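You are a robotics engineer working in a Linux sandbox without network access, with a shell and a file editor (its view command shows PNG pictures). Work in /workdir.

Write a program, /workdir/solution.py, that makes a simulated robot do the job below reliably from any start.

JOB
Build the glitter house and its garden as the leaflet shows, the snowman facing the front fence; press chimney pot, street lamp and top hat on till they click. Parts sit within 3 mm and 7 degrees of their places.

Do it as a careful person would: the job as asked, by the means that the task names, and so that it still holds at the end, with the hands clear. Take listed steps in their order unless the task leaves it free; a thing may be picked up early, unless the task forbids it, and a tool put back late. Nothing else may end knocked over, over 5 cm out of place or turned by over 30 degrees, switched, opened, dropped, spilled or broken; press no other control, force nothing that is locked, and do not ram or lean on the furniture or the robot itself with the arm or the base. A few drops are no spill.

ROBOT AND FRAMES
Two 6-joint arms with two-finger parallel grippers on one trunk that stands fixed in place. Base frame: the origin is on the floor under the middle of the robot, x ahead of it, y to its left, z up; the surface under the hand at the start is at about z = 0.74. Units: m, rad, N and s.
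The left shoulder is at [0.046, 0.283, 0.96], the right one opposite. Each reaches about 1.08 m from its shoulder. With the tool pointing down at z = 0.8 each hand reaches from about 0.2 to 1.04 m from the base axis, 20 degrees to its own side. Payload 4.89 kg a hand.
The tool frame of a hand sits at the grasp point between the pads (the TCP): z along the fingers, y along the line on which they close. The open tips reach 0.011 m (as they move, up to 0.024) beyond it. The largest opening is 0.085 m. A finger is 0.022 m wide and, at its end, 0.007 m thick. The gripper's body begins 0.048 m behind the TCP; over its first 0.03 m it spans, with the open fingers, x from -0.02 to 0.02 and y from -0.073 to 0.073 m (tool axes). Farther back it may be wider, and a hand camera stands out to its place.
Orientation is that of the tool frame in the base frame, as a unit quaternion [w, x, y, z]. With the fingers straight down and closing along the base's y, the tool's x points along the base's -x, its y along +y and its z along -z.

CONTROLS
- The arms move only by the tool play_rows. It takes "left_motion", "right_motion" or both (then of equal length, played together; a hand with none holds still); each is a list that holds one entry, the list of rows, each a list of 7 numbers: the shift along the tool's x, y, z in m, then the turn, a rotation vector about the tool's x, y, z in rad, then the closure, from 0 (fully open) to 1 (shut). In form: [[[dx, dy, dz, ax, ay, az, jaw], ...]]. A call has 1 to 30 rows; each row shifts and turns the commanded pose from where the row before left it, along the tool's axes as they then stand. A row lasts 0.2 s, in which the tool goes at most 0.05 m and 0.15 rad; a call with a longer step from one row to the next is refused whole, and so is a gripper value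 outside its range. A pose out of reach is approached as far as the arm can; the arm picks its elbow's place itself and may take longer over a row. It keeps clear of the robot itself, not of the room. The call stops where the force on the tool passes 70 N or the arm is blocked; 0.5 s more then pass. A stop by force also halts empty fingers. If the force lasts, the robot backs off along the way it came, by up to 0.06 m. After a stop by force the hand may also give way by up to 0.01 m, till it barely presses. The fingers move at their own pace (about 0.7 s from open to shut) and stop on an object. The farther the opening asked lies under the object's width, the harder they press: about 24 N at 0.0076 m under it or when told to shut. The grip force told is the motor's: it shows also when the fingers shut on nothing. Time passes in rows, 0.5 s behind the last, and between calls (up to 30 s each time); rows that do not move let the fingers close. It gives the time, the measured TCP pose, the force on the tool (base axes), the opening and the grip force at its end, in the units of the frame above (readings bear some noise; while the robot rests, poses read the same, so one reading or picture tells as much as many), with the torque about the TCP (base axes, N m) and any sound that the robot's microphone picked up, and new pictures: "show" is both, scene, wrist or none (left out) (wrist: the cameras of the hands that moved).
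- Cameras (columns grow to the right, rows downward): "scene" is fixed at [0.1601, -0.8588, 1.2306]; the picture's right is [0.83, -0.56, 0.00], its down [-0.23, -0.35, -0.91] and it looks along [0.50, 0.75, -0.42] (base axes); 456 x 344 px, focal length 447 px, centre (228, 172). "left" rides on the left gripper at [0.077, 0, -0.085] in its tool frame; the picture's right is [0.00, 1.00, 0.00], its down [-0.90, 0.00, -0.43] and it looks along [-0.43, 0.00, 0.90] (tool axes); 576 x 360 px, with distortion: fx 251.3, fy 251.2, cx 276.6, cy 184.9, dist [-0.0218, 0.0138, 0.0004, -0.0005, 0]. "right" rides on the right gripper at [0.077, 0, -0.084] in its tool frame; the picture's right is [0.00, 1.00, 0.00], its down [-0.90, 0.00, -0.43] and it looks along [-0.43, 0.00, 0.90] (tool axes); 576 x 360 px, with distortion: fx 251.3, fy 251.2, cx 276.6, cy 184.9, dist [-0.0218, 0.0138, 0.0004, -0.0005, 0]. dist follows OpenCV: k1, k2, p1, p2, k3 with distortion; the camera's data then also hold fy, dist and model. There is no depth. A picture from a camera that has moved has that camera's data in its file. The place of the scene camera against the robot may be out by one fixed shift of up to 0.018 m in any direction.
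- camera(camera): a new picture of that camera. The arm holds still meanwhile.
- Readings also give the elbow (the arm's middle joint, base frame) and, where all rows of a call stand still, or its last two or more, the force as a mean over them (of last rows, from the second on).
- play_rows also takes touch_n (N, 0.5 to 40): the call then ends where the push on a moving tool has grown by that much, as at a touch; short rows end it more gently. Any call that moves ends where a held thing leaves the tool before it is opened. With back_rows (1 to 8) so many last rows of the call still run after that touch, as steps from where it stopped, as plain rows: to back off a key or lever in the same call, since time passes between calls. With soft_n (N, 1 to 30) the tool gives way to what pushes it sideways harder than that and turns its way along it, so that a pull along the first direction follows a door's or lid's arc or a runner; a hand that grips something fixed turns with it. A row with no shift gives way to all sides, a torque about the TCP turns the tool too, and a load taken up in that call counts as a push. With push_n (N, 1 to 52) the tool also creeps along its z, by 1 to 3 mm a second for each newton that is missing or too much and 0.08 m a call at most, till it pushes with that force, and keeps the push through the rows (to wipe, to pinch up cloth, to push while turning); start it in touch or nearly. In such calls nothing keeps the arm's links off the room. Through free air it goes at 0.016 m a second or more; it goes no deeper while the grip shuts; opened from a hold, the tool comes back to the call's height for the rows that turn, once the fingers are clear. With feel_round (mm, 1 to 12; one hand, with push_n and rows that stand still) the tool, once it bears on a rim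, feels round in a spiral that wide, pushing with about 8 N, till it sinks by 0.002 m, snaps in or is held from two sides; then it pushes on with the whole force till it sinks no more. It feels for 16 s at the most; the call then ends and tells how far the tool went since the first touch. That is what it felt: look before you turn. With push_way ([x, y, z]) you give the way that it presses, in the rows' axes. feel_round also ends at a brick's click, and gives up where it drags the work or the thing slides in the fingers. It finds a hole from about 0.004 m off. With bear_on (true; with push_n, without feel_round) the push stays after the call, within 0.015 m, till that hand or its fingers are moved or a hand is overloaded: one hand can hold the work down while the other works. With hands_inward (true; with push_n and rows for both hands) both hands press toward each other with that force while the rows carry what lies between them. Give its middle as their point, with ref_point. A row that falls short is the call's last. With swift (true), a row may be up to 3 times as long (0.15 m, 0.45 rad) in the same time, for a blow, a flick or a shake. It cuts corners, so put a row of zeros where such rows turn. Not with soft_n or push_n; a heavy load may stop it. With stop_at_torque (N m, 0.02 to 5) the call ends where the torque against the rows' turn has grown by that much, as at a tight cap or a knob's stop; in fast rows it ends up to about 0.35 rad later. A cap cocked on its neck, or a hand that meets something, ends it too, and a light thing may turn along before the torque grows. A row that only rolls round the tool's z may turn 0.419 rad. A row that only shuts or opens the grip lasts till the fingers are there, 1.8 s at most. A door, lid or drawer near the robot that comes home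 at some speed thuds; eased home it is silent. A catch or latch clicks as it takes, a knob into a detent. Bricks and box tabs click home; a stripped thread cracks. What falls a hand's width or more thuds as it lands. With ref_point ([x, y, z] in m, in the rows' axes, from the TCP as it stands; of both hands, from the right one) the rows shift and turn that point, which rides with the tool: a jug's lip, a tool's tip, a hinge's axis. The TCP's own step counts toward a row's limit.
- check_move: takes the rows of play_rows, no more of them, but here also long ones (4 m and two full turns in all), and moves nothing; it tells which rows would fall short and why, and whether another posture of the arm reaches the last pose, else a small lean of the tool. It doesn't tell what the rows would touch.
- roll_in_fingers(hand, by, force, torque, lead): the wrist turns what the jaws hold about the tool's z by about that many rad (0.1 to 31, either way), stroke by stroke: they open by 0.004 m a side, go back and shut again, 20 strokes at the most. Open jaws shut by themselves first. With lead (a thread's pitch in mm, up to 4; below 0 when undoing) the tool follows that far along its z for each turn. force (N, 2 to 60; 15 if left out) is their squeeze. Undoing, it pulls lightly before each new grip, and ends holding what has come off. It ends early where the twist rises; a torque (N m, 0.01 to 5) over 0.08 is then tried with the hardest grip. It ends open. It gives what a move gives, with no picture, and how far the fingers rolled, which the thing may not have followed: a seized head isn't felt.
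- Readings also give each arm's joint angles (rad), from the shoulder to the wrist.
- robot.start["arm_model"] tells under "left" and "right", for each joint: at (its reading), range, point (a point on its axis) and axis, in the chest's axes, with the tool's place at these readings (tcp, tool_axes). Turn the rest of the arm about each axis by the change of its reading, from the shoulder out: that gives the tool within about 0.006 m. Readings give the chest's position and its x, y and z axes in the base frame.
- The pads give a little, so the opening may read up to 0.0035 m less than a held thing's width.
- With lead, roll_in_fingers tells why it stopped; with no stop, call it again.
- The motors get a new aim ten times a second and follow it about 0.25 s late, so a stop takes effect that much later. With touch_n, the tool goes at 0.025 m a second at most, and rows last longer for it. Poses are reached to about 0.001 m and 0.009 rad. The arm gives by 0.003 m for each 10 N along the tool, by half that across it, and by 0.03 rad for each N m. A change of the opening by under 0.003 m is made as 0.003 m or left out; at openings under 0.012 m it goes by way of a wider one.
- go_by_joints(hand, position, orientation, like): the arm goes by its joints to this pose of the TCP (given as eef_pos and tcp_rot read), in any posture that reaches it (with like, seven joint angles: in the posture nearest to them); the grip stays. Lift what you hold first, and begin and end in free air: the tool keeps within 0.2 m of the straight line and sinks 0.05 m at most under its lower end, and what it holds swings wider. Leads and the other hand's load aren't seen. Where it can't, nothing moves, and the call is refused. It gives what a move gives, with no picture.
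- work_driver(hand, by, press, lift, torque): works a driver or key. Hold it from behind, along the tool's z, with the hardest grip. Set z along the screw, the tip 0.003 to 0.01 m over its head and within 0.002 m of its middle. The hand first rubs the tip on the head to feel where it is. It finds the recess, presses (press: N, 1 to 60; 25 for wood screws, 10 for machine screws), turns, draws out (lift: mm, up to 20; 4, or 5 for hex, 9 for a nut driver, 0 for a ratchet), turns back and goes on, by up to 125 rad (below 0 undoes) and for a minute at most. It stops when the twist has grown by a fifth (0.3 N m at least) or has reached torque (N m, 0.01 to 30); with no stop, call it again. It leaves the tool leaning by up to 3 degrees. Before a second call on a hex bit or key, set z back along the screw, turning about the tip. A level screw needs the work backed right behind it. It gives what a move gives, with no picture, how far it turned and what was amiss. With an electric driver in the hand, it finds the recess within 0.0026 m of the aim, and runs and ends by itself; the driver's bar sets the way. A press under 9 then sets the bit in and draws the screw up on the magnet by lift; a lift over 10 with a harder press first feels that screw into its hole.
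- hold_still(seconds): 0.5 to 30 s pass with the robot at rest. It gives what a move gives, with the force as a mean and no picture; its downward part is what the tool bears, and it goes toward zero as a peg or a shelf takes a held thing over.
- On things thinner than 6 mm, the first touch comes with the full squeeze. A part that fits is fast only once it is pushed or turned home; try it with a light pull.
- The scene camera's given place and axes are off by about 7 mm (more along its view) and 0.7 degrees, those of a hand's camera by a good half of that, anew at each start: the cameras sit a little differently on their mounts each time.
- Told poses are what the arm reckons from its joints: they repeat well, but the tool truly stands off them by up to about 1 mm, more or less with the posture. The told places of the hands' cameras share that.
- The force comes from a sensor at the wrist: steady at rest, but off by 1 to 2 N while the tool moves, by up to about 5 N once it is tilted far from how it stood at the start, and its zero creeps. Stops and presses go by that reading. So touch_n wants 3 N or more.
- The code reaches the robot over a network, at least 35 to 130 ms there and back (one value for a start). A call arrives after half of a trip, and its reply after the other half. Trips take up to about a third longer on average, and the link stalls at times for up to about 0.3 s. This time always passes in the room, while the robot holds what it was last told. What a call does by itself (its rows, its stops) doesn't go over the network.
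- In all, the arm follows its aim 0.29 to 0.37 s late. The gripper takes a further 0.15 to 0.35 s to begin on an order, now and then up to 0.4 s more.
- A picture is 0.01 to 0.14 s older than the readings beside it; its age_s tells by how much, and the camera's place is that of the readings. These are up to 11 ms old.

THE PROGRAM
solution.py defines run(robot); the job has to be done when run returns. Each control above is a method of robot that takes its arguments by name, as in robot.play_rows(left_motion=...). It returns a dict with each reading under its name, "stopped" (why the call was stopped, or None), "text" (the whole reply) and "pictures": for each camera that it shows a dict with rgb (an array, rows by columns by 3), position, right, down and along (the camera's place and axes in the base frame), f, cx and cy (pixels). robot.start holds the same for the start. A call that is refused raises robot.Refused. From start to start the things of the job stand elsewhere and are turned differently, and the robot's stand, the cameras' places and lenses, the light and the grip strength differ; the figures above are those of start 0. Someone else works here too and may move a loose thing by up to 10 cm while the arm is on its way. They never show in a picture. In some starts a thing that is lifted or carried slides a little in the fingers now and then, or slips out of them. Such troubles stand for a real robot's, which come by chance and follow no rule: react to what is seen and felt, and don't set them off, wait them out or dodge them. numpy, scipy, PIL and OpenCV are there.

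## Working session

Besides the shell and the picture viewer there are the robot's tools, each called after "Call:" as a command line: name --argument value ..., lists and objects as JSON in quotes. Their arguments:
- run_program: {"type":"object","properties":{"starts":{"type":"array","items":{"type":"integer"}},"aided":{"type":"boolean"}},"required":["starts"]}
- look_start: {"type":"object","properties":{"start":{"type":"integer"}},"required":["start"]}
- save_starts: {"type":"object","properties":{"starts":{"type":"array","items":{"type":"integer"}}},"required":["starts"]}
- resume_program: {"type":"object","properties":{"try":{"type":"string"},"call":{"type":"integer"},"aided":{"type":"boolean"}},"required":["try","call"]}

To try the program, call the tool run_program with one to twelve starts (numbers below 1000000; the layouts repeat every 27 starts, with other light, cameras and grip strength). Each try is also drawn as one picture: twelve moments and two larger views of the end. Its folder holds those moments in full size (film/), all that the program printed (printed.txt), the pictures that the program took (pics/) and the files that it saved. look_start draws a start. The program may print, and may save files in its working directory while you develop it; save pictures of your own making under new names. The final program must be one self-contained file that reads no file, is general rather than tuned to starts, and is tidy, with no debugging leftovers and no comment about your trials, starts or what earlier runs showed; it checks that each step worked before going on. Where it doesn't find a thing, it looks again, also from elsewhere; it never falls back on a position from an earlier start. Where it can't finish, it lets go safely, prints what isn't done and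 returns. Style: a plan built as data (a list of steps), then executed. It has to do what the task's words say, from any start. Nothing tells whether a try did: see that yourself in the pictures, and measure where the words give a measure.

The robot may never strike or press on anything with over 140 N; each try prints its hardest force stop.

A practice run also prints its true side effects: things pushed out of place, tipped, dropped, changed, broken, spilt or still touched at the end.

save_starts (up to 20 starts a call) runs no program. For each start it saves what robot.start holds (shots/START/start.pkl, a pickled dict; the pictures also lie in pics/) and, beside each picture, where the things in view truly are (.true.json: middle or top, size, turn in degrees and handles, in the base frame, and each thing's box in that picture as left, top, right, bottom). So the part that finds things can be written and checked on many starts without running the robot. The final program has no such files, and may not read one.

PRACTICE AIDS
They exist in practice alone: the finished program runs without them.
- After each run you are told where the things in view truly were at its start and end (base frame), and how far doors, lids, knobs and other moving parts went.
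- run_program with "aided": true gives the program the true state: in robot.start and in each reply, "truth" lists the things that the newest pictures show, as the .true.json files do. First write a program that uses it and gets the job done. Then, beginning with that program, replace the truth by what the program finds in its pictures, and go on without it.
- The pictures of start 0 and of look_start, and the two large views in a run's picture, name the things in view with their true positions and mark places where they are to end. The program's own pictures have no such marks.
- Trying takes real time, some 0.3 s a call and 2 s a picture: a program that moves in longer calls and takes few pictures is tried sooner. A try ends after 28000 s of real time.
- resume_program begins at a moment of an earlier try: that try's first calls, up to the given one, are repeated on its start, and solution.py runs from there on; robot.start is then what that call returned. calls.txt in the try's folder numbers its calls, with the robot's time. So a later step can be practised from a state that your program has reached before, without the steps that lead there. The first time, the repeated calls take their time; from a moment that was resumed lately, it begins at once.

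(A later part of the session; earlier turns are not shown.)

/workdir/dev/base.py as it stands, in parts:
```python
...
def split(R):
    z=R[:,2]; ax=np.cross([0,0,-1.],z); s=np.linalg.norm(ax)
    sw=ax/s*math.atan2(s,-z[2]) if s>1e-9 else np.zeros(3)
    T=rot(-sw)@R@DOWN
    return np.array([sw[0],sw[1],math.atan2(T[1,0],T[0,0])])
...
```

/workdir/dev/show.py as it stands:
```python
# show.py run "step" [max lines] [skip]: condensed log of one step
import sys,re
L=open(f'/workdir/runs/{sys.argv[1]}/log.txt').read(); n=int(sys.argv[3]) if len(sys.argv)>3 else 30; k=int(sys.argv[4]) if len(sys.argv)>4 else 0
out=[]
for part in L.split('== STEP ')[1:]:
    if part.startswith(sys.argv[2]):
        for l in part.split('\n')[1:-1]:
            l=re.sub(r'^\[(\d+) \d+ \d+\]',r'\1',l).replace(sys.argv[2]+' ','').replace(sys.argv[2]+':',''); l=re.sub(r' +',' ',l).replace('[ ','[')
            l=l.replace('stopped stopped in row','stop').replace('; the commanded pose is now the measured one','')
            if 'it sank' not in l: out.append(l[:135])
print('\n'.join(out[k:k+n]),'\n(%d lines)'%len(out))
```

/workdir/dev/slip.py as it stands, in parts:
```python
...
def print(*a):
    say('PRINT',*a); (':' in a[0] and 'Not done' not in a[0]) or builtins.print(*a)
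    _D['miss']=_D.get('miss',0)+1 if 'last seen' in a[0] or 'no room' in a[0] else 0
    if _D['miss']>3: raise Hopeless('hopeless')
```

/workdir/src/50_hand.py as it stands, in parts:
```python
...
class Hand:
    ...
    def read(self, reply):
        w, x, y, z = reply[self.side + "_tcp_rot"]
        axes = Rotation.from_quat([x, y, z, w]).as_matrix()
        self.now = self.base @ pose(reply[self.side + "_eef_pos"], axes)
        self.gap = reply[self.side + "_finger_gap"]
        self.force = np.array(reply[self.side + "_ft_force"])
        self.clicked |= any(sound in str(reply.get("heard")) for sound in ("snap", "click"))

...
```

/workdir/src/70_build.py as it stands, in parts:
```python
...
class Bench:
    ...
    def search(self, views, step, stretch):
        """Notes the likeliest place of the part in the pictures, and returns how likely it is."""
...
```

Call:
run_program --starts '[39,40,41,42,43,44,45,46,47,48,49,50]'

```text
start 39: the program ran to its end; ended at 1601 s after 695 calls; force stops 0; side effects: none; picture: runs/032_start39/film.png
truly, at the start (base frame, m): side wall middle [0.736, 0.255, 0.778], turned -90.0 degrees; side wall middle [0.666, 0.255, 0.778], turned -90.0 degrees; back gable middle [0.736, 0.162, 0.798], turned -90.0 degrees; door gable middle [0.666, 0.162, 0.798], turned -90.0 degrees; garden gate middle [0.596, 0.162, 0.772], turned -90.0 degrees; picket fence middle [0.596, 0.255, 0.769], turned -90.0 degrees; picket fence middle [0.596, 0.34, 0.769], turned -90.0 degrees; picket fence middle [0.666, 0.34, 0.769], turned -90.0 degrees; picket fence middle [0.736, 0.34, 0.769], turned -90.0 degrees; small glitter tree middle [0.673, -0.457, 0.762], turned 154.0 degrees; small glitter tree middle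 [0.725, -0.557, 0.753], turned 165.0 degrees; tall glitter tree middle [0.736, -0.38, 0.783], turned -90.0 degrees; battery tea light middle [0.64, -0.232, 0.769], turned -36.0 degrees; glitter roof middle [0.735, -0.277, 0.788], turned 86.0 degrees; snowman middle [0.601, -0.31, 0.778], turned -90.0 degrees; street lamp middle [0.656, -0.331, 0.758], turned 79.0 degrees
truly, at the end (base frame, m): side wall middle [0.701, 0.024, 0.782], turned 180.0 degrees; side wall middle [0.701, -0.045, 0.782], turned 0.0 degrees; back gable middle [0.731, -0.01, 0.802], turned -90.0 degrees; door gable middle [0.671, -0.01, 0.802], turned -90.0 degrees; garden gate middle [0.597, -0.011, 0.776], turned -90.0 degrees; picket fence middle [0.597, -0.064, 0.773], turned -90.0 degrees; picket fence middle [0.597, 0.044, 0.773], turned -90.0 degrees; picket fence middle [0.597, -0.123, 0.773], turned 90.0 degrees; picket fence middle [0.633, -0.167, 0.773], turned 0.0 degrees; small glitter tree middle [0.657, 0.056, 0.781], turned -90.0 degrees; small glitter tree middle [0.724, -0.15, 0.781], turned -60.0 degrees; tall glitter tree middle [0.724, -0.091, 0.787], turned -4.0 degrees; glitter roof middle [0.701, -0.01, 0.842], turned 90.0 degrees; snowman middle [0.657, -0.116, 0.782], turned -91.0 degrees; chimney pot middle [0.701, -0.01, 0.882], turned -140.0 degrees; street lamp middle [0.633, -0.054, 0.799], turned 156.0 degrees
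The house and its garden are built.

start 40: the program ran to its end; ended at 1597 s after 709 calls; force stops 0; side effects: none; picture: runs/032_start40/film.png
truly, at the start (base frame, m): side wall middle [0.636, 0.305, 0.778], turned -90.0 degrees; side wall middle [0.566, 0.305, 0.778], turned -90.0 degrees; back gable middle [0.636, 0.212, 0.798], turned -90.0 degrees; door gable middle [0.566, 0.212, 0.798], turned -90.0 degrees; garden gate middle [0.496, 0.212, 0.772], turned -90.0 degrees; picket fence middle [0.496, 0.305, 0.769], turned -90.0 degrees; picket fence middle [0.496, 0.39, 0.769], turned -90.0 degrees; picket fence middle [0.566, 0.39, 0.769], turned -90.0 degrees; picket fence middle [0.636, 0.39, 0.769], turned -90.0 degrees; small glitter tree middle [0.474, -0.419, 0.777], turned 59.0 degrees; small glitter tree middle [0.528, -0.407, 0.777], turned -84.0 degrees; tall glitter tree middle [0.636, -0.33, 0.783], turned -90.0 degrees; battery tea light middle [0.455, -0.197, 0.769], turned -173.0 degrees; glitter roof middle [0.608, -0.222, 0.788], turned -90.0 degrees; snowman middle [0.509, -0.272, 0.778], turned 52.0 degrees; chimney pot middle [0.451, -0.342, 0.757], turned 26.0 degrees
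truly, at the end (base frame, m): side wall middle [0.602, 0.006, 0.782], turned 180.0 degrees; back gable middle [0.632, 0.04, 0.802], turned -90.0 degrees; door gable middle [0.572, 0.04, 0.802], turned -90.0 degrees; garden gate middle [0.498, 0.04, 0.776], turned 90.0 degrees; picket fence middle [0.498, -0.073, 0.773], turned 90.0 degrees; picket fence middle [0.498, 0.094, 0.773], turned -91.0 degrees; picket fence middle [0.498, -0.014, 0.773], turned 90.0 degrees; picket fence middle [0.534, -0.117, 0.773], turned 180.0 degrees; small glitter tree middle [0.558, 0.106, 0.781], turned -1.0 degrees; small glitter tree middle [0.625, -0.1, 0.781], turned -44.0 degrees; tall glitter tree middle [0.625, -0.04, 0.787], turned -4.0 degrees; glitter roof middle [0.602, 0.04, 0.842], turned 90.0 degrees; snowman middle [0.558, -0.066, 0.782], turned -91.0 degrees; chimney pot middle [0.602, 0.04, 0.882], turned 24.0 degrees; street lamp middle [0.534, -0.004, 0.799], turned 162.0 degrees; top hat middle [0.558, -0.066, 0.813], turned 142.0 degrees
The house and its garden are built.

start 41: the program ran to its end; ended at 1666 s after 732 calls; force stops 0; side effects: none; picture: runs/032_start41/film.png
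truly, at the start (base frame, m): side wall middle [0.736, 0.305, 0.778], turned -90.0 degrees; side wall middle [0.666, 0.305, 0.778], turned -90.0 degrees; back gable middle [0.736, 0.212, 0.798], turned -90.0 degrees; door gable middle [0.666, 0.212, 0.798], turned -90.0 degrees; garden gate middle [0.596, 0.212, 0.772], turned -90.0 degrees; picket fence middle [0.596, 0.305, 0.769], turned -90.0 degrees; picket fence middle [0.596, 0.39, 0.769], turned -90.0 degrees; picket fence middle [0.666, 0.39, 0.769], turned -90.0 degrees; picket fence middle [0.736, 0.39, 0.769], turned -90.0 degrees; small glitter tree middle [0.543, -0.179, 0.777], turned -173.0 degrees; small glitter tree middle [0.612, -0.376, 0.777], turned -121.0 degrees; tall glitter tree middle [0.736, -0.33, 0.783], turned -90.0 degrees; battery tea light middle [0.618, -0.176, 0.769], turned 26.0 degrees; glitter roof middle [0.708, -0.222, 0.788], turned -90.0 degrees; snowman middle [0.601, -0.26, 0.778], turned -90.0 degrees; street lamp middle [0.679, -0.403, 0.758], turned 132.0 degrees
truly, at the end (base frame, m): side wall middle [0.701, 0.074, 0.782], turned 180.0 degrees; side wall middle [0.701, 0.005, 0.782], turned 0.0 degrees; back gable middle [0.731, 0.04, 0.802], turned -90.0 degrees; door gable middle [0.671, 0.04, 0.802], turned -90.0 degrees; garden gate middle [0.597, 0.04, 0.776], turned 90.0 degrees; picket fence middle [0.596, -0.073, 0.773], turned -90.0 degrees; picket fence middle [0.597, 0.094, 0.773], turned -90.0 degrees; picket fence middle [0.597, -0.014, 0.773], turned 90.0 degrees; picket fence middle [0.632, -0.117, 0.773], turned 180.0 degrees; small glitter tree middle [0.725, -0.1, 0.781], turned -122.0 degrees; small glitter tree middle [0.657, 0.106,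 0.781], turned 177.0 degrees; tall glitter tree middle [0.725, -0.04, 0.787], turned 103.0 degrees; glitter roof middle [0.702, 0.04, 0.842], turned 90.0 degrees; snowman middle [0.657, -0.066, 0.782], turned -90.0 degrees; chimney pot middle [0.702, 0.04, 0.882], turned -132.0 degrees; street lamp middle [0.633, -0.004, 0.799], turned 153.0 degrees
tall tree: the part left the right hand
The house and its garden are built.

start 42: the program ran to its end; ended at 1521 s after 670 calls; force stops 0; side effects: none; picture: runs/032_start42/film.png
truly, at the start (base frame, m): side wall middle [0.636, 0.405, 0.778], turned -90.0 degrees; side wall middle [0.566, 0.405, 0.778], turned -90.0 degrees; back gable middle [0.636, 0.312, 0.798], turned -90.0 degrees; door gable middle [0.566, 0.312, 0.798], turned -90.0 degrees; garden gate middle [0.496, 0.312, 0.772], turned -90.0 degrees; picket fence middle [0.496, 0.405, 0.769], turned -90.0 degrees; picket fence middle [0.496, 0.49, 0.769], turned -90.0 degrees; picket fence middle [0.566, 0.49, 0.769], turned -90.0 degrees; picket fence middle [0.636, 0.49, 0.769], turned -90.0 degrees; small glitter tree middle [0.444, -0.109, 0.777], turned -122.0 degrees; small glitter tree middle [0.432, -0.018, 0.777], turned 109.0 degrees; tall glitter tree middle [0.471, -0.299, 0.783], turned -109.0 degrees; battery tea light middle [0.501, -0.092, 0.769], turned -90.0 degrees; glitter roof middle [0.608, -0.122, 0.788], turned -90.0 degrees; snowman middle [0.501, -0.16, 0.778], turned -90.0 degrees; chimney pot middle [0.43, -0.216, 0.757], turned 17.0 degrees
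truly, at the end (base frame, m): side wall middle [0.601, 0.105, 0.782], turned 180.0 degrees; door gable middle [0.571, 0.14, 0.802], turned -90.0 degrees; garden gate middle [0.497, 0.14, 0.776], turned 90.0 degrees; picket fence middle [0.497, 0.027, 0.773], turned -90.0 degrees; picket fence middle [0.497, 0.194, 0.773], turned 91.0 degrees; picket fence middle [0.497, 0.086, 0.773], turned 90.0 degrees; picket fence middle [0.533, -0.017, 0.773], turned -180.0 degrees; small glitter tree middle [0.557, 0.206, 0.781], turned -178.0 degrees; small glitter tree middle [0.625, 0.0, 0.781], turned 157.0 degrees; tall glitter tree middle [0.624, 0.06, 0.787], turned -21.0 degrees; glitter roof middle [0.601, 0.14, 0.842], turned -90.0 degrees; snowman middle [0.557, 0.034, 0.782], turned -91.0 degrees; chimney pot middle [0.601, 0.14, 0.882], turned 48.0 degrees; street lamp middle [0.533, 0.096, 0.799], turned 129.0 degrees; top hat middle [0.557, 0.034, 0.813], turned 24.0 degrees; half-made scrapbook page middle [0.54, -0.595, 0.74], its own corners [[0.456, -0.53, 0.74], [0.474, -0.679, 0.74], [0.623, -0.661, 0.74], [0.605, -0.512, 0.74]], 100% lying open
The house and its garden are built.

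start 43: the program ran to its end; ended at 1639 s after 709 calls; force stops 0; side effects: none; picture: runs/032_start43/film.png
truly, at the start (base frame, m): side wall middle [0.736, 0.255, 0.778], turned -90.0 degrees; side wall middle [0.666, 0.255, 0.778], turned -90.0 degrees; back gable middle [0.736, 0.162, 0.798], turned -90.0 degrees; door gable middle [0.666, 0.162, 0.798], turned -90.0 degrees; garden gate middle [0.596, 0.162, 0.772], turned -90.0 degrees; picket fence middle [0.596, 0.255, 0.769], turned -90.0 degrees; picket fence middle [0.596, 0.34, 0.769], turned -90.0 degrees; picket fence middle [0.666, 0.34, 0.769], turned -90.0 degrees; picket fence middle [0.736, 0.34, 0.769], turned -90.0 degrees; small glitter tree middle [0.54, -0.394, 0.777], turned 157.0 degrees; small glitter tree middle [0.541, -0.157, 0.777], turned 139.0 degrees; tall glitter tree middle [0.547, -0.468, 0.783], turned 4.0 degrees; battery tea light middle [0.616, -0.258, 0.769], turned -134.0 degrees; glitter roof middle [0.741, -0.274, 0.784], turned 174.0 degrees; snowman middle [0.601, -0.31, 0.778], turned -90.0 degrees; chimney pot middle [0.55, -0.25, 0.757], turned 15.0 degrees
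truly, at the end (base frame, m): side wall middle [0.701, -0.044, 0.782], turned 180.0 degrees; side wall middle [0.701, 0.025, 0.782], turned 0.0 degrees; back gable middle [0.731, -0.01, 0.802], turned -90.0 degrees; door gable middle [0.671, -0.01, 0.802], turned -90.0 degrees; garden gate middle [0.597, -0.01, 0.776], turned 91.0 degrees; picket fence middle [0.596, -0.123, 0.773], turned -90.0 degrees; picket fence middle [0.596, -0.064, 0.773], turned 90.0 degrees; picket fence middle [0.597, 0.044, 0.773], turned 90.0 degrees; picket fence middle [0.632, -0.167, 0.773], turned 180.0 degrees; small glitter tree middle [0.725, -0.15, 0.781], turned -159.0 degrees; small glitter tree middle [0.657, 0.056, 0.781], turned 75.0 degrees; tall glitter tree middle [0.725, -0.09, 0.787], turned 90.0 degrees; glitter roof middle [0.701, -0.01, 0.842], turned -90.0 degrees; snowman middle [0.657, -0.116, 0.782], turned -91.0 degrees; chimney pot middle [0.701, -0.01, 0.882], turned 18.0 degrees; street lamp middle [0.633, -0.054, 0.799], turned 169.0 degrees
The house and its garden are built.

start 44: the program ran to its end; ended at 1517 s after 678 calls; force stops 0; side effects: none; picture: runs/032_start44/film.png
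truly, at the start (base frame, m): side wall middle [0.686, 0.255, 0.778], turned -90.0 degrees; side wall middle [0.616, 0.255, 0.778], turned -90.0 degrees; back gable middle [0.686, 0.162, 0.798], turned -90.0 degrees; door gable middle [0.616, 0.162, 0.798], turned -90.0 degrees; garden gate middle [0.546, 0.162, 0.772], turned -90.0 degrees; picket fence middle [0.546, 0.255, 0.769], turned -90.0 degrees; picket fence middle [0.546, 0.34, 0.769], turned -90.0 degrees; picket fence middle [0.616, 0.34, 0.769], turned -90.0 degrees; picket fence middle [0.686, 0.34, 0.769], turned -90.0 degrees; small glitter tree middle [0.564, -0.455, 0.762], turned 8.0 degrees; small glitter tree middle [0.488, -0.171, 0.777], turned 133.0 degrees; tall glitter tree middle [0.617, -0.446, 0.783], turned -107.0 degrees; battery tea light middle [0.574, -0.263, 0.769], turned -89.0 degrees; glitter roof middle [0.658, -0.272, 0.788], turned -90.0 degrees; snowman middle [0.551, -0.31, 0.778], turned -90.0 degrees; chimney pot middle [0.692, -0.414, 0.757], turned -94.0 degrees
truly, at the end (base frame, m): side wall middle [0.652, -0.045, 0.782], turned 180.0 degrees; back gable middle [0.681, -0.01, 0.802], turned -90.0 degrees; door gable middle [0.622, -0.01, 0.802], turned -90.0 degrees; garden gate middle [0.548, -0.01, 0.776], turned -90.0 degrees; picket fence middle [0.547, -0.064, 0.773], turned -90.0 degrees; picket fence middle [0.548, -0.123, 0.773], turned 90.0 degrees; picket fence middle [0.547, 0.044, 0.773], turned -90.0 degrees; picket fence middle [0.583, -0.167, 0.773], turned 180.0 degrees; small glitter tree middle [0.607, 0.056, 0.781], turned 33.0 degrees; small glitter tree middle [0.675, -0.15, 0.781], turned -179.0 degrees; tall glitter tree middle [0.675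, -0.09, 0.787], turned -15.0 degrees; glitter roof middle [0.652, -0.01, 0.842], turned 90.0 degrees; snowman middle [0.608, -0.117, 0.782], turned -90.0 degrees; street lamp middle [0.583, -0.054, 0.799], turned -152.0 degrees; top hat middle [0.608, -0.117, 0.813], turned -141.0 degrees; card offcut middle [0.525, 0.64, 0.741], turned -125.0 degrees
The house and its garden are built.

start 45: the program ran to its end; ended at 1837 s after 827 calls; force stops 0; side effects: none; picture: runs/032_start45/film.png
truly, at the start (base frame, m): side wall middle [0.736, 0.255, 0.778], turned -90.0 degrees; side wall middle [0.666, 0.255, 0.778], turned -90.0 degrees; back gable middle [0.736, 0.162, 0.798], turned -90.0 degrees; door gable middle [0.666, 0.162, 0.798], turned -90.0 degrees; garden gate middle [0.596, 0.162, 0.772], turned -90.0 degrees; picket fence middle [0.596, 0.255, 0.769], turned -90.0 degrees; picket fence middle [0.596, 0.34, 0.769], turned -90.0 degrees; picket fence middle [0.666, 0.34, 0.769], turned -90.0 degrees; picket fence middle [0.736, 0.34, 0.769], turned -90.0 degrees; small glitter tree middle [0.547, -0.389, 0.777], turned -112.0 degrees; small glitter tree middle [0.594, -0.55, 0.753], turned 157.0 degrees; tall glitter tree middle [0.736, -0.38, 0.783], turned -90.0 degrees; battery tea light middle [0.601, -0.242, 0.769], turned -90.0 degrees; glitter roof middle [0.708, -0.272, 0.788], turned -90.0 degrees; snowman middle [0.601, -0.31, 0.778], turned -90.0 degrees; chimney pot middle [0.692, -0.445, 0.757], turned -143.0 degrees
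truly, at the end (base frame, m): side wall middle [0.702, -0.045, 0.782], turned 0.0 degrees; back gable middle [0.732, -0.011, 0.802], turned -90.0 degrees; door gable middle [0.672, -0.011, 0.802], turned -90.0 degrees; garden gate middle [0.598, -0.01, 0.776], turned 90.0 degrees; picket fence middle [0.598, -0.123, 0.773], turned 90.0 degrees; picket fence middle [0.598, -0.064, 0.773], turned 90.0 degrees; picket fence middle [0.598, 0.044, 0.773], turned 90.0 degrees; picket fence middle [0.633, -0.167, 0.773], turned 180.0 degrees; small glitter tree middle [0.726, -0.151, 0.781], turned -60.0 degrees; small glitter tree middle [0.658, 0.055, 0.781], turned 60.0 degrees; tall glitter tree middle [0.726, -0.091, 0.787], turned -1.0 degrees; glitter roof middle [0.702, -0.011, 0.842], turned 90.0 degrees; snowman middle [0.658, -0.116, 0.782], turned -91.0 degrees; chimney pot middle [0.702, -0.011, 0.882], turned -65.0 degrees; street lamp middle [0.634, -0.054, 0.799], turned -106.0 degrees; top hat middle [0.658, -0.116, 0.813], turned -171.0 degrees
left tree: the part left the right hand
The house and its garden are built.

start 46: the program ran to its end; ended at 1585 s after 691 calls; force stops 0; side effects: none; picture: runs/032_start46/film.png
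truly, at the start (base frame, m): side wall middle [0.736, 0.405, 0.778], turned -90.0 degrees; side wall middle [0.666, 0.405, 0.778], turned -90.0 degrees; back gable middle [0.736, 0.312, 0.798], turned -90.0 degrees; door gable middle [0.666, 0.312, 0.798], turned -90.0 degrees; garden gate middle [0.596, 0.312, 0.772], turned -90.0 degrees; picket fence middle [0.596, 0.405, 0.769], turned -90.0 degrees; picket fence middle [0.596, 0.49, 0.769], turned -90.0 degrees; picket fence middle [0.666, 0.49, 0.769], turned -90.0 degrees; picket fence middle [0.736, 0.49, 0.769], turned -90.0 degrees; small glitter tree middle [0.621, -0.286, 0.777], turned 78.0 degrees; small glitter tree middle [0.546, -0.21, 0.777], turned 160.0 degrees; tall glitter tree middle [0.736, -0.23, 0.783], turned -90.0 degrees; battery tea light middle [0.564, -0.093, 0.769], turned -44.0 degrees; glitter roof middle [0.708, -0.122, 0.788], turned -90.0 degrees; snowman middle [0.6, -0.186, 0.778], turned 45.0 degrees; chimney pot middle [0.713, -0.321, 0.757], turned -141.0 degrees
truly, at the end (base frame, m): side wall middle [0.702, 0.105, 0.782], turned 180.0 degrees; back gable middle [0.732, 0.139, 0.802], turned -90.0 degrees; door gable middle [0.672, 0.139, 0.802], turned -90.0 degrees; garden gate middle [0.598, 0.14, 0.776], turned -91.0 degrees; picket fence middle [0.597, 0.027, 0.773], turned 90.0 degrees; picket fence middle [0.598, 0.086, 0.773], turned 90.0 degrees; picket fence middle [0.633, -0.018, 0.773], turned -1.0 degrees; picket fence middle [0.598, 0.194, 0.773], turned 90.0 degrees; small glitter tree middle [0.725, -0.001, 0.781], turned 119.0 degrees; small glitter tree middle [0.658, 0.205, 0.781], turned 102.0 degrees; tall glitter tree middle [0.725, 0.059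, 0.787], turned 52.0 degrees; glitter roof middle [0.702, 0.139, 0.842], turned 90.0 degrees; snowman middle [0.658, 0.033, 0.782], turned -91.0 degrees; chimney pot middle [0.702, 0.139, 0.882], turned -142.0 degrees; street lamp middle [0.634, 0.096, 0.799], turned 157.0 degrees; top hat middle [0.658, 0.033, 0.813], turned -113.0 degrees
The house and its garden are built.

start 47: the program ran to its end; ended at 1828 s after 794 calls; force stops 0; side effects: none; picture: runs/032_start47/film.png
truly, at the start (base frame, m): side wall middle [0.686, 0.355, 0.778], turned -90.0 degrees; side wall middle [0.616, 0.355, 0.778], turned -90.0 degrees; back gable middle [0.686, 0.262, 0.798], turned -90.0 degrees; door gable middle [0.616, 0.262, 0.798], turned -90.0 degrees; garden gate middle [0.546, 0.262, 0.772], turned -90.0 degrees; picket fence middle [0.546, 0.355, 0.769], turned -90.0 degrees; picket fence middle [0.546, 0.44, 0.769], turned -90.0 degrees; picket fence middle [0.616, 0.44, 0.769], turned -90.0 degrees; picket fence middle [0.686, 0.44, 0.769], turned -90.0 degrees; small glitter tree middle [0.484, -0.102, 0.777], turned 96.0 degrees; small glitter tree middle [0.504, -0.31, 0.777], turned 18.0 degrees; tall glitter tree middle [0.494, -0.244, 0.783], turned -15.0 degrees; battery tea light middle [0.551, -0.142, 0.769], turned -90.0 degrees; glitter roof middle [0.658, -0.172, 0.788], turned -90.0 degrees; snowman middle [0.551, -0.21, 0.778], turned -90.0 degrees; chimney pot middle [0.724, -0.372, 0.748], turned 77.0 degrees
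truly, at the end (base frame, m): side wall middle [0.651, 0.056, 0.782], turned -180.0 degrees; back gable middle [0.681, 0.091, 0.802], turned -90.0 degrees; door gable middle [0.621, 0.091, 0.802], turned -90.0 degrees; garden gate middle [0.547, 0.091, 0.776], turned 90.0 degrees; picket fence middle [0.547, -0.022, 0.773], turned 90.0 degrees; picket fence middle [0.547, 0.145, 0.773], turned -90.0 degrees; picket fence middle [0.547, 0.037, 0.773], turned 90.0 degrees; picket fence middle [0.583, -0.066, 0.773], turned 180.0 degrees; small glitter tree middle [0.607, 0.157, 0.781], turned 33.0 degrees; small glitter tree middle [0.675, -0.049, 0.781], turned 18.0 degrees; tall glitter tree middle [0.675, 0.011, 0.787], turned 74.0 degrees; glitter roof middle [0.651, 0.091, 0.842], turned -90.0 degrees; snowman middle [0.607, -0.015, 0.782], turned -90.0 degrees; chimney pot middle [0.651, 0.091, 0.882], turned -79.0 degrees; street lamp middle [0.583, 0.047, 0.799], turned 179.0 degrees; top hat middle [0.607, -0.015, 0.813], turned 148.0 degrees
roof: the part left the right hand
middle fence: the part left the left hand
The house and its garden are built.

start 48: the program ran to its end; ended at 1629 s after 741 calls; force stops 0; side effects: none; picture: runs/032_start48/film.png
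truly, at the start (base frame, m): side wall middle [0.636, 0.305, 0.778], turned -90.0 degrees; side wall middle [0.566, 0.305, 0.778], turned -90.0 degrees; back gable middle [0.636, 0.212, 0.798], turned -90.0 degrees; door gable middle [0.566, 0.212, 0.798], turned -90.0 degrees; garden gate middle [0.496, 0.212, 0.772], turned -90.0 degrees; picket fence middle [0.496, 0.305, 0.769], turned -90.0 degrees; picket fence middle [0.496, 0.39, 0.769], turned -90.0 degrees; picket fence middle [0.566, 0.39, 0.769], turned -90.0 degrees; picket fence middle [0.636, 0.39, 0.769], turned -90.0 degrees; small glitter tree middle [0.623, -0.409, 0.777], turned 25.0 degrees; small glitter tree middle [0.43, -0.264, 0.777], turned -18.0 degrees; tall glitter tree middle [0.548, -0.401, 0.783], turned 8.0 degrees; battery tea light middle [0.479, -0.166, 0.769], turned 73.0 degrees; glitter roof middle [0.608, -0.222, 0.788], turned -90.0 degrees; snowman middle [0.501, -0.26, 0.778], turned -90.0 degrees; chimney pot middle [0.432, -0.365, 0.757], turned -30.0 degrees
truly, at the end (base frame, m): side wall middle [0.601, 0.005, 0.782], turned 0.0 degrees; back gable middle [0.632, 0.04, 0.802], turned -90.0 degrees; door gable middle [0.572, 0.04, 0.802], turned -90.0 degrees; garden gate middle [0.498, 0.04, 0.776], turned 90.0 degrees; picket fence middle [0.497, -0.073, 0.773], turned -90.0 degrees; picket fence middle [0.498, 0.094, 0.773], turned -90.0 degrees; picket fence middle [0.497, -0.014, 0.773], turned -90.0 degrees; picket fence middle [0.533, -0.117, 0.773], turned 180.0 degrees; small glitter tree middle [0.625, -0.1, 0.781], turned 73.0 degrees; small glitter tree middle [0.558, 0.106, 0.781], turned -102.0 degrees; tall glitter tree middle [0.625, -0.04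, 0.787], turned 101.0 degrees; glitter roof middle [0.601, 0.04, 0.842], turned 90.0 degrees; snowman middle [0.558, -0.066, 0.782], turned -91.0 degrees; chimney pot middle [0.601, 0.04, 0.882], turned -36.0 degrees; street lamp middle [0.533, -0.004, 0.799], turned 169.0 degrees; top hat middle [0.558, -0.066, 0.813], turned -93.0 degrees
left tree: the part left the right hand
gate: the part left the left hand
The house and its garden are built.

start 49: the program ran to its end; ended at 1585 s after 705 calls; force stops 0; side effects: none; picture: runs/032_start49/film.png
truly, at the start (base frame, m): side wall middle [0.636, 0.205, 0.778], turned -90.0 degrees; side wall middle [0.566, 0.205, 0.778], turned -90.0 degrees; back gable middle [0.636, 0.112, 0.798], turned -90.0 degrees; door gable middle [0.566, 0.112, 0.798], turned -90.0 degrees; garden gate middle [0.496, 0.112, 0.772], turned -90.0 degrees; picket fence middle [0.496, 0.205, 0.769], turned -90.0 degrees; picket fence middle [0.496, 0.29, 0.769], turned -90.0 degrees; picket fence middle [0.566, 0.29, 0.769], turned -90.0 degrees; picket fence middle [0.636, 0.29, 0.769], turned -90.0 degrees; small glitter tree middle [0.504, -0.506, 0.762], turned 4.0 degrees; small glitter tree middle [0.446, -0.517, 0.777], turned 67.0 degrees; tall glitter tree middle [0.527, -0.528, 0.783], turned 24.0 degrees; battery tea light middle [0.485, -0.279, 0.769], turned 158.0 degrees; glitter roof middle [0.608, -0.322, 0.788], turned -90.0 degrees; snowman middle [0.501, -0.36, 0.778], turned -90.0 degrees; chimney pot middle [0.46, -0.373, 0.757], turned 117.0 degrees
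truly, at the end (base frame, m): side wall middle [0.602, -0.095, 0.782], turned -180.0 degrees; side wall middle [0.602, -0.026, 0.782], turned 0.0 degrees; back gable middle [0.632, -0.061, 0.802], turned -90.0 degrees; door gable middle [0.572, -0.061, 0.802], turned -90.0 degrees; garden gate middle [0.498, -0.061, 0.776], turned 90.0 degrees; picket fence middle [0.498, -0.115, 0.773], turned 90.0 degrees; picket fence middle [0.498, -0.174, 0.773], turned -90.0 degrees; picket fence middle [0.498, -0.007, 0.773], turned 90.0 degrees; picket fence middle [0.534, -0.218, 0.773], turned 0.0 degrees; small glitter tree middle [0.558, 0.006, 0.781], turned 0.0 degrees; small glitter tree middle [0.626, -0.201, 0.781], turned 117.0 degrees; tall glitter tree middle [0.626, -0.141, 0.787], turned 151.0 degrees; glitter roof middle [0.602, -0.061, 0.842], turned -90.0 degrees; snowman middle [0.557, -0.166, 0.782], turned -91.0 degrees; chimney pot middle [0.602, -0.061, 0.882], turned 109.0 degrees; street lamp middle [0.534, -0.105, 0.799], turned 172.0 degrees
The house and its garden are built.

start 50: the program ran to its end; ended at 1501 s after 673 calls; force stops 0; side effects: none; picture: runs/032_start50/film.png
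truly, at the start (base frame, m): side wall middle [0.736, 0.205, 0.778], turned -90.0 degrees; side wall middle [0.666, 0.205, 0.778], turned -90.0 degrees; back gable middle [0.736, 0.112, 0.798], turned -90.0 degrees; door gable middle [0.666, 0.112, 0.798], turned -90.0 degrees; garden gate middle [0.596, 0.112, 0.772], turned -90.0 degrees; picket fence middle [0.596, 0.205, 0.769], turned -90.0 degrees; picket fence middle [0.596, 0.29, 0.769], turned -90.0 degrees; picket fence middle [0.666, 0.29, 0.769], turned -90.0 degrees; picket fence middle [0.736, 0.29, 0.769], turned -90.0 degrees; small glitter tree middle [0.555, -0.539, 0.768], turned -137.0 degrees; small glitter tree middle [0.539, -0.469, 0.777], turned -120.0 degrees; tall glitter tree middle [0.736, -0.43, 0.783], turned -90.0 degrees; battery tea light middle [0.619, -0.301, 0.769], turned -130.0 degrees; glitter roof middle [0.724, -0.329, 0.788], turned 1.0 degrees; snowman middle [0.594, -0.394, 0.778], turned 52.0 degrees; chimney pot middle [0.551, -0.361, 0.757], turned 144.0 degrees
truly, at the end (base frame, m): side wall middle [0.7, -0.094, 0.782], turned 0.0 degrees; back gable middle [0.73, -0.06, 0.802], turned -90.0 degrees; door gable middle [0.671, -0.06, 0.802], turned -90.0 degrees; garden gate middle [0.597, -0.06, 0.776], turned -90.0 degrees; picket fence middle [0.596, -0.173, 0.773], turned -90.0 degrees; picket fence middle [0.597, -0.006, 0.773], turned -90.0 degrees; picket fence middle [0.597, -0.114, 0.773], turned -90.0 degrees; picket fence middle [0.632, -0.217, 0.773], turned -180.0 degrees; small glitter tree middle [0.657, 0.006, 0.781], turned 163.0 degrees; small glitter tree middle [0.724, -0.2, 0.781], turned -71.0 degrees; tall glitter tree middle [0.725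, -0.14, 0.787], turned -3.0 degrees; glitter roof middle [0.702, -0.06, 0.842], turned 90.0 degrees; snowman middle [0.657, -0.166, 0.782], turned -91.0 degrees; chimney pot middle [0.702, -0.06, 0.882], turned 157.0 degrees; street lamp middle [0.633, -0.104, 0.799], turned -175.0 degrees; top hat middle [0.657, -0.166, 0.813], turned 47.0 degrees
The house and its garden are built.
```

```bash
cd /workdir/dev; ./py sum.py 032; grep -h "cal share" ../runs/032_*/log.txt | grep -v "^\[[0-9][0-9] " | awk '{print $6}' | sort | uniq -c; grep -h " inspect " ../runs/032_*/log.txt | python3 -c "
import sys,re,collections
D=collections.defaultdict(list)
for l in sys.stdin:
    m=re.search(r'inspect ([a-z ]+) (\S+) (True|False)',l); D[m[1]].append(m[2]+('' if m[3]=='True' else '!'))
for k,v in D.items(): print(k,sorted(v)[:3],[x for x in v if '!' in x],len(v))
"; for r in ../runs/032_*; do echo -n "$(grep -c 'heard.*snap' $r/log.txt) "; done; echo; grep -h "heard" ../runs/032_*/log.txt | cut -d']' -f2 | sort | uniq -c
```

```text
032_start39 [695 1600 2021] door gable:2mv INSP
032_start40 [709 1597 2037] street lamp:2mv,1B INSP
032_start41 [732 1666 2028] init:3N | tall tree:2mv,1se,1P | side fence:sc0.35 INSP
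032_start42 [670 1521 1885] roof:1se | side fence:sc0.36 INSP
032_start43 [709 1639 2102] street lamp:2mv | middle fence:2mv INSP
032_start44 [678 1517 1936] tea light:sc0.32 INSP
032_start45 [827 1837 2299] init:1N | left tree:2mv,1se,1P | street lamp:2mv | snowman:2mv INSP
032_start46 [691 1585 2080] left fence:2mv INSP
032_start47 [794 1828 2163] init:2N,sc0.30 | roof:2mv,1se,5to,1P | back tree:1se | middle fence:2mv,1se,1P | side fence:sc0.37 INSP
032_start48 [741 1629 2010] left tree:2mv,1se,1P | gate:2mv,1se,1P | side fence:sc0.32 INSP
032_start49 [705 1585 2017] back tree:1se | middle fence:sc0.36 INSP
032_start50 [673 1502 1829]  INSP
      3 0.99
     21 1.00
right wall ['0.55', '0.57', '0.63'] [] 12
left wall ['0.38', '0.39', '0.42'] [] 12
door gable ['0.65', '0.66', '0.68'] [] 12
back gable ['0.59', '0.59', '0.62'] [] 12
roof ['0.61', '0.62', '0.62'] [] 12
chimney pot ['0.59', '0.62', '0.62'] [] 12
tall tree ['0.75', '0.76', '0.77'] [] 12
back tree ['0.69', '0.73', '0.74'] [] 12
left tree ['0.66', '0.67', '0.68'] [] 12
street lamp ['0.50', '0.53', '0.54'] [] 12
snowman ['0.37', '0.37', '0.38'] [] 12
top hat ['0.54', '0.55', '0.60'] [] 12
gate ['0.67', '0.68', '0.69'] [] 12
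right fence ['0.38', '0.40', '0.42'] [] 12
middle fence ['0.33', '0.35', '0.36'] [] 12
left fence ['0.31', '0.33', '0.36'] [] 12
side fence ['0.31', '0.33', '0.34'] [] 12
3 3 3 3 3 3 3 3 3 3 3 3 
     36    heard snap
      1    heard thud
```

View /workdir/runs/032_start44/film.png

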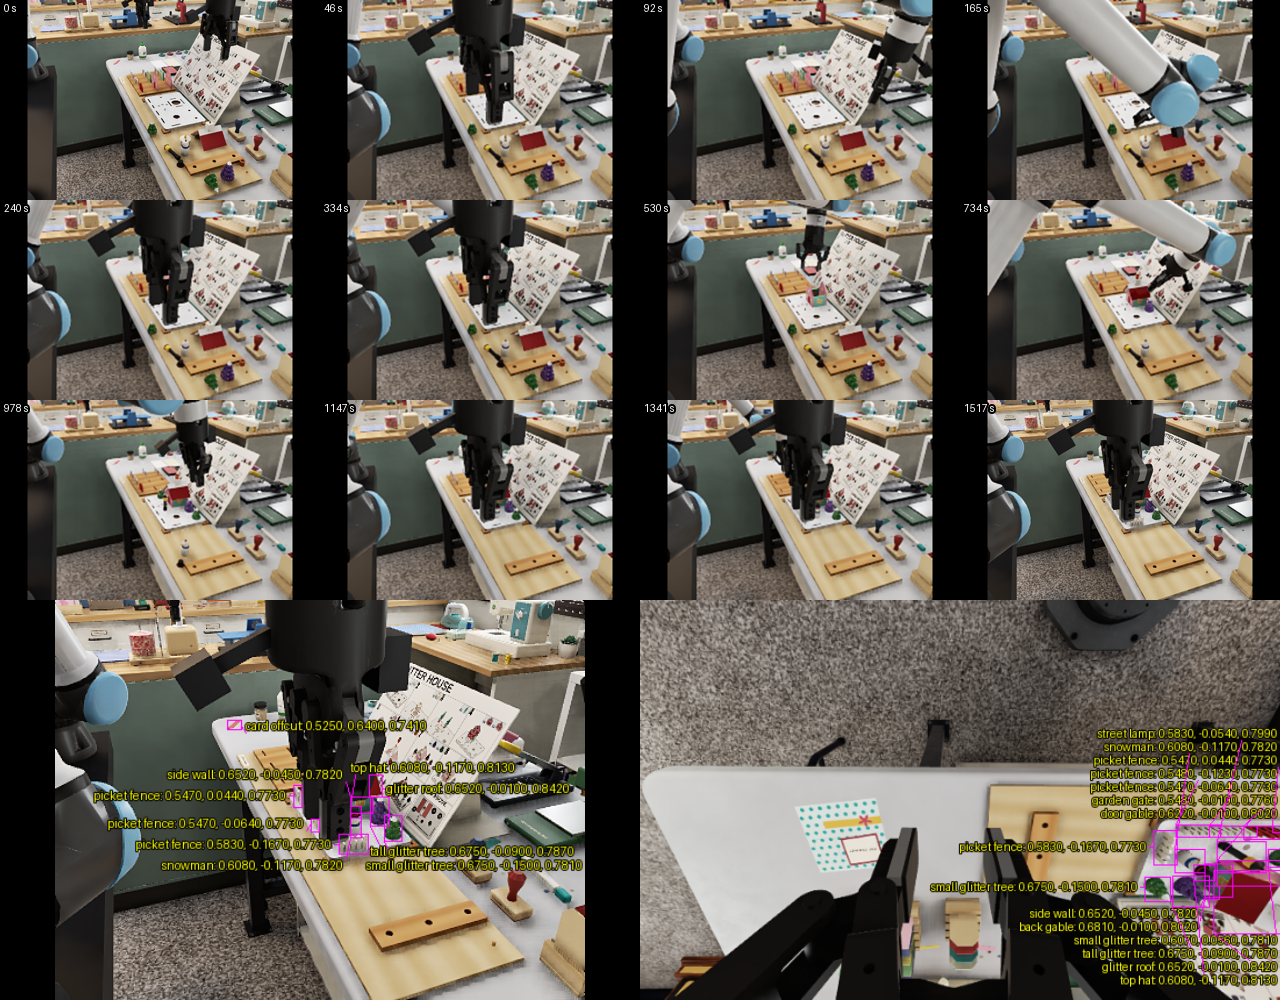

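```bash
cd /workdir/dev; ./py show.py 032_start39 "door gable"; ./py show.py 032_start43 "middle fence"; ./py show.py 032_start46 "left fence"; ./py show.py 032_start44 "tea light"; ./py show.py 032_start45 "snowman"; ./py show.py 032_start40 "street lamp"
```

```text
153 close v42 0.67 [5.3 201.2 -13. ] t0 y-0 -
155 move 0.3 take 0.1 lean 0 open 23 leave 0.2 lean 0 open 21 to [10. 30. -9.] t0 y0
162 picked gap 4.8 f 41
169 touch [-2. -0.6 17.1] [-0.4 -0.2 -0.7]
173 touch [0.7 -0.5 14. ] [-0.3 0.1 -0.8]
174 push 8 [0.7 -0.9 12.2] [-2.9 -0.8 8.7]
182 close v45 0.72 [10.9 42.3 -2.5] t12 y-1 -
184 move 0.3 take 0.1 lean 2 open 23 leave 0.2 lean 10 open 21 to [10. 30. -9.] t0 y-0
191 picked gap 5.3 f 41
195 free [-4.3 0.2 13.8] [0.2 -0.3 -0.4]
199 touch [0.6 -0.4 -1.2] [0.2 -0.3 -0.1]
206 close v48 0.60 [9.9 30. -9. ] t0 y-0 - 
(12 lines)
563 close v132 0.46 [-65.6 380.1 -13. ] t0 y0 -
565 move 0.6 take 0.2 lean 20 open 23 leave 0.2 lean 20 open 21 to [-64. -24. -9.] t0 y-0
572 picked gap 5.1 f 20
579 touch [0. -0.3 9.7] [-1.6 0.1 -0.1]
580 push 8 [0. -0.9 9.3] [-3. 1. 7.9]
582 push 10 feel_round [-0.5 -4.3 2.8] [-1.9 0.3 -0.5]
589 close v135 0.46 [-62.9 -19. -3.1] t13 y-1 -
591 move 0.8 take 0.3 lean 33 open 17 leave 0.3 lean 20 open 21 to [-64. -24. -9.] t0 y180
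600 picked gap 4.8 f 20
606 touch [-0.1 -0.3 7.6] [-1.8 0.2 -0.3]
607 push 8 [0. -0.3 7.5] [-3.1 1.8 6.3]
609 push 10 feel_round [0.1 0.8 -1.3] [-1.8 0.6 -0.4]
616 close v138 0.49 [-64.3 -23.3 -9. ] t0 y0 - 
(13 lines)
592 close v134 0.63 [74.3 380.6 -13. ] t0 y-0 -
594 move 0.4 take 0.1 lean 0 open 23 leave 0.2 lean 0 open 21 to [-64. 84. -9.] t0 y0
602 touch [-0.5 -0.5 -8.1] [-2.8 -2.5 -0.4]
604 picked gap 4.8 f 27
610 touch [0.9 -0.7 25.9] [-0.6 -0.3 -1. ]
611 push 8 [0.2 -0.4 9.8] [-1. -0.7 0. ]
618 close v137 0.61 [-63.5 83.1 -4.6] t10 y-0 -
620 move 0.4 take 0.1 lean 1 open 23 leave 0.2 lean 10 open 21 to [-64. 84. -9.] t0 y-0
626 picked gap 4.8 f 27
632 touch [0. 0.5 7.5] [-0.9 -0.1 -0.3]
633 push 8 [0. 0.1 7.2] [-2.7 0.2 7.1]
635 push 10 feel_round [-0.3 0. -0.9] [-0.7 0.1 0. ]
642 close v140 0.56 [-63.3 84.2 -9. ] t0 y-0 - 
(13 lines)
58 close v23 0.65 [-36.5 -223.1 -12.9] t0 y-61 -
60 move 0.8 take 0.1 lean 0 open 56 leave 0.1 lean 0 open 54 to [40. 30. -9.] t0 y0
68 picked gap 37.7 f 11
72 inhand v26 0.54 moved [-0.7 0.1 -0.6] | prior - | fit -
75 touch [-0.3 0.3 0.2] [-0.1 -0.2 0.1]
82 close v27 0.32 [39.4 30.4 -9. ] t0 y3 - 
(6 lines)
562 close v135 0.56 [-59.7 -270.2 -12.7] t0 y4 -
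564 move 0.4 take 0.1 lean 0 open 44 leave 0.2 lean 0 open 42 to [-4. -76. -9.] t0 y0
570 picked gap 25.6 f 19
573 inhand v138 0.40 moved [-0.4 0.4 -0.3] | prior - | fit -
576 touch [0.5 -0.2 0.3] [0.4 0.1 1.6]
582 close v139 0.51 [-3.6 -75.7 -9. ] t0 y-4 -
584 move 0.4 take 0.1 lean 0 open 44 leave 0.2 lean 0 open 42 to [-4. -76. -9.] t0 y0
590 picked gap 25.6 f 18
593 inhand v142 0.49 moved [0.1 0.1 -0.5] | prior - | fit -
596 touch [0.4 -0.2 0. ] [0.2 0.3 1.8]
602 close v143 0.48 [-3.5 -76.1 -9. ] t0 y-0 - 
(11 lines)
395 close v96 0.62 [75.3 -429.8 -4. ] t95 y-139 -
397 BARRED [-138.2 -408. 19.8] t159 y0 right hand would fall short: row 4 (row 4: the arm would meet the robot's body; short by 0.048 m
401 move 1.3 take 0.5 lean 25 open 20 leave 0.2 lean 31 open 28 to [-139. -204. -2.1] t89 y-0
410 picked gap 12.0 f 28
414 inhand v99 0.63 moved [0.9 -0.1 -0.4] | prior - | fit -
417 touch [-0.5 -0. 0.1] [-2.4 -0.7 0.4]
426 close v101 0.58 [-139.5 -201.4 -4.6] t89 y70 -
428 move 1.1 take 0.2 lean 29 open 30 leave 0.7 lean 60 open 28 to [-28. -14. 0.] t0 y0
434 picked gap 12.0 f 28
438 inhand v104 0.48 moved [1. 0. 1.2] | prior - | fit -
441 touch [-0.3 0.3 0.6] [-4.2 -1.8 2.1]
442 push 8 [-0.2 0.2 0.3] [-4.1 -2.6 6.7]
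443 heard snap
443 push 13 [-0.4 -0.1 -0.8] [-3.8 -2.6 9.4]
452 close v105 0.66 [-27.7 -14.5 0. ] t0 y1 - 
(15 lines)
```

```bash
cd /workdir/dev; cat > t9.py <<'E'
# margins: score of the first and last close look of each step
import glob,re,collections,numpy as np,sys
A=collections.defaultdict(list);B=collections.defaultdict(list)
for f in sorted(glob.glob('/workdir/runs/0*/log.txt')):
    run=f.split('/')[3]
    if run[:3]<sys.argv[1]: continue
    for part in open(f).read().split('== STEP ')[1:]:
        name=part.split('\n')[0]; m=re.findall(r'close v(\d+) %s (\d\.\d\d) \[([^\]]*)\]'%name,part)
        if len(m)>1 and 'FAILED' not in part:
            tag=run[:3]+'_'+run.split('start')[1]
            A[name].append((float(m[0][1]),tag+'/'+m[0][0])); B[name].append((float(m[-1][1]),tag+'/'+m[-1][0]))
for k in A: print('%-12s'%k,len(A[k]),'first',*['%.2f %s'%x for x in sorted(A[k])[:2]],'| placed',*['%.2f %s'%x for x in sorted(B[k])[:3]],'med %.2f'%np.median([s for s,_ in B[k]]))
E
./py t9.py 028; for s in 41 45 47; do sed -n '1,/== STEP/p' ../runs/032_start$s/log.txt | grep -E "close" | cut -c1-100; echo; done
```

```text
tea light    57 first 0.41 029_9/44 0.42 028_20/52 | placed 0.32 032_44/27 0.41 029_9/48 0.48 031_1021/33 med 0.56
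right wall   56 first 0.49 030_28/32 0.50 031_1020/44 | placed 0.50 032_41/46 0.55 030_34/69 0.55 031_1023/40 med 0.62
left wall    55 first 0.51 029_5/49 0.52 029_2/72 | placed 0.52 028_26/53 0.52 029_20/196 0.52 032_41/52 med 0.58
door gable   56 first 0.56 029_13/42 0.58 031_1016/58 | placed 0.51 029_9/87 0.53 030_28/47 0.53 032_41/58 med 0.61
back gable   57 first 0.48 029_13/48 0.52 029_7/161 | placed 0.39 029_2/116 0.53 032_49/55 0.54 028_26/65 med 0.63
roof         56 first 0.59 032_50/65 0.61 029_23/60 | placed 0.66 028_17/104 0.66 030_29/58 0.67 031_1018/83 med 0.75
chimney pot  35 first 0.53 030_32/92 0.54 030_34/97 | placed 0.61 032_43/70 0.62 029_11/121 0.63 030_33/65 med 0.66
tall tree    56 first 0.67 029_0/131 0.73 029_2/119 | placed 0.74 028_17/126 0.74 028_21/163 0.75 031_1018/124 med 0.85
back tree    56 first 0.64 032_47/115 0.72 031_1022/106 | placed 0.72 028_21/170 0.76 028_24/108 0.78 030_29/79 med 0.83
left tree    56 first 0.66 030_28/84 0.67 031_1017/527 | placed 0.76 032_44/95 0.77 028_17/140 0.77 029_4/200 med 0.81
street lamp  56 first 0.45 030_38/132 0.50 029_11/155 | placed 0.61 028_20/168 0.63 028_7/425 0.63 032_47/133 med 0.67
snowman      55 first 0.49 031_1021/148 0.51 031_1016/261 | placed 0.46 028_7/432 0.46 029_2/165 0.47 032_48/116 med 0.50
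gate         55 first 0.56 028_21/203 0.57 029_7/251 | placed 0.57 028_21/214 0.59 029_7/302 0.61 030_28/115 med 0.70
right fence  55 first 0.39 032_48/139 0.41 031_1021/193 | placed 0.41 032_41/149 0.47 029_9/209 0.48 030_34/155 med 0.56
middle fence 53 first 0.36 032_49/141 0.39 032_44/131 | placed 0.34 028_21/226 0.37 029_9/215 0.38 029_7/326 med 0.46
left fence   56 first 0.41 032_44/137 0.41 032_48/151 | placed 0.43 029_9/221 0.48 028_26/367 0.48 031_1014/319 med 0.56
top hat      42 first 0.36 030_38/155 0.48 030_31/103 | placed 0.35 030_38/171 0.60 032_44/116 0.61 028_17/169 med 0.71
side fence   51 first 0.44 032_46/143 0.47 029_18/258 | placed 0.32 032_48/160 0.33 028_24/405 0.34 030_34/173 med 0.41
[28 69 101] close v10 side fence 0.66 [ 74.5 380.2 -13. ] t0 y-0 -
[53 153 360] close v20 chimney pot 0.58 [ 102.3 -428.1  -12.9] t0 y-2 -
[72 195 409] close v28 chimney pot NONE
[83 224 438] close v31 chimney pot NONE
[91 239 453] close v33 chimney pot NONE

[46 137 362] close v18 snowman 0.52 [ -60.1 -270.3  -12.8] t0 y164 -
[53 152 377] close v20 street lamp 0.54 [ 130.  -418.8  -13.6] t89 y-178 -
[62 171 397] close v22 top hat 0.64 [-118.2 -248.   -13. ] t0 y-179 -
[69 187 419] close v24 street lamp NONE

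[46 140 341] close v18 snowman 0.50 [ -59.7 -270.2  -13. ] t0 y-0 -
[51 156 359] close v20 street lamp 0.59 [  54.7 -406.4   -3.7] t96 y95 -
[56 169 372] close v22 chimney pot 0.49 [ 113.7 -430.9  -21.9] t0 y-0 -
[73 213 427] close v30 chimney pot NONE
[84 242 461] close v34 chimney pot NONE
[90 258 479] close v36 chimney pot 0.31 [ 32.7 177.5   3.8] t63 y140 -
[98 279 498] close v39 chimney pot 0.30 [ 54.7 188.3  -4.8] t90 y-88 -
```

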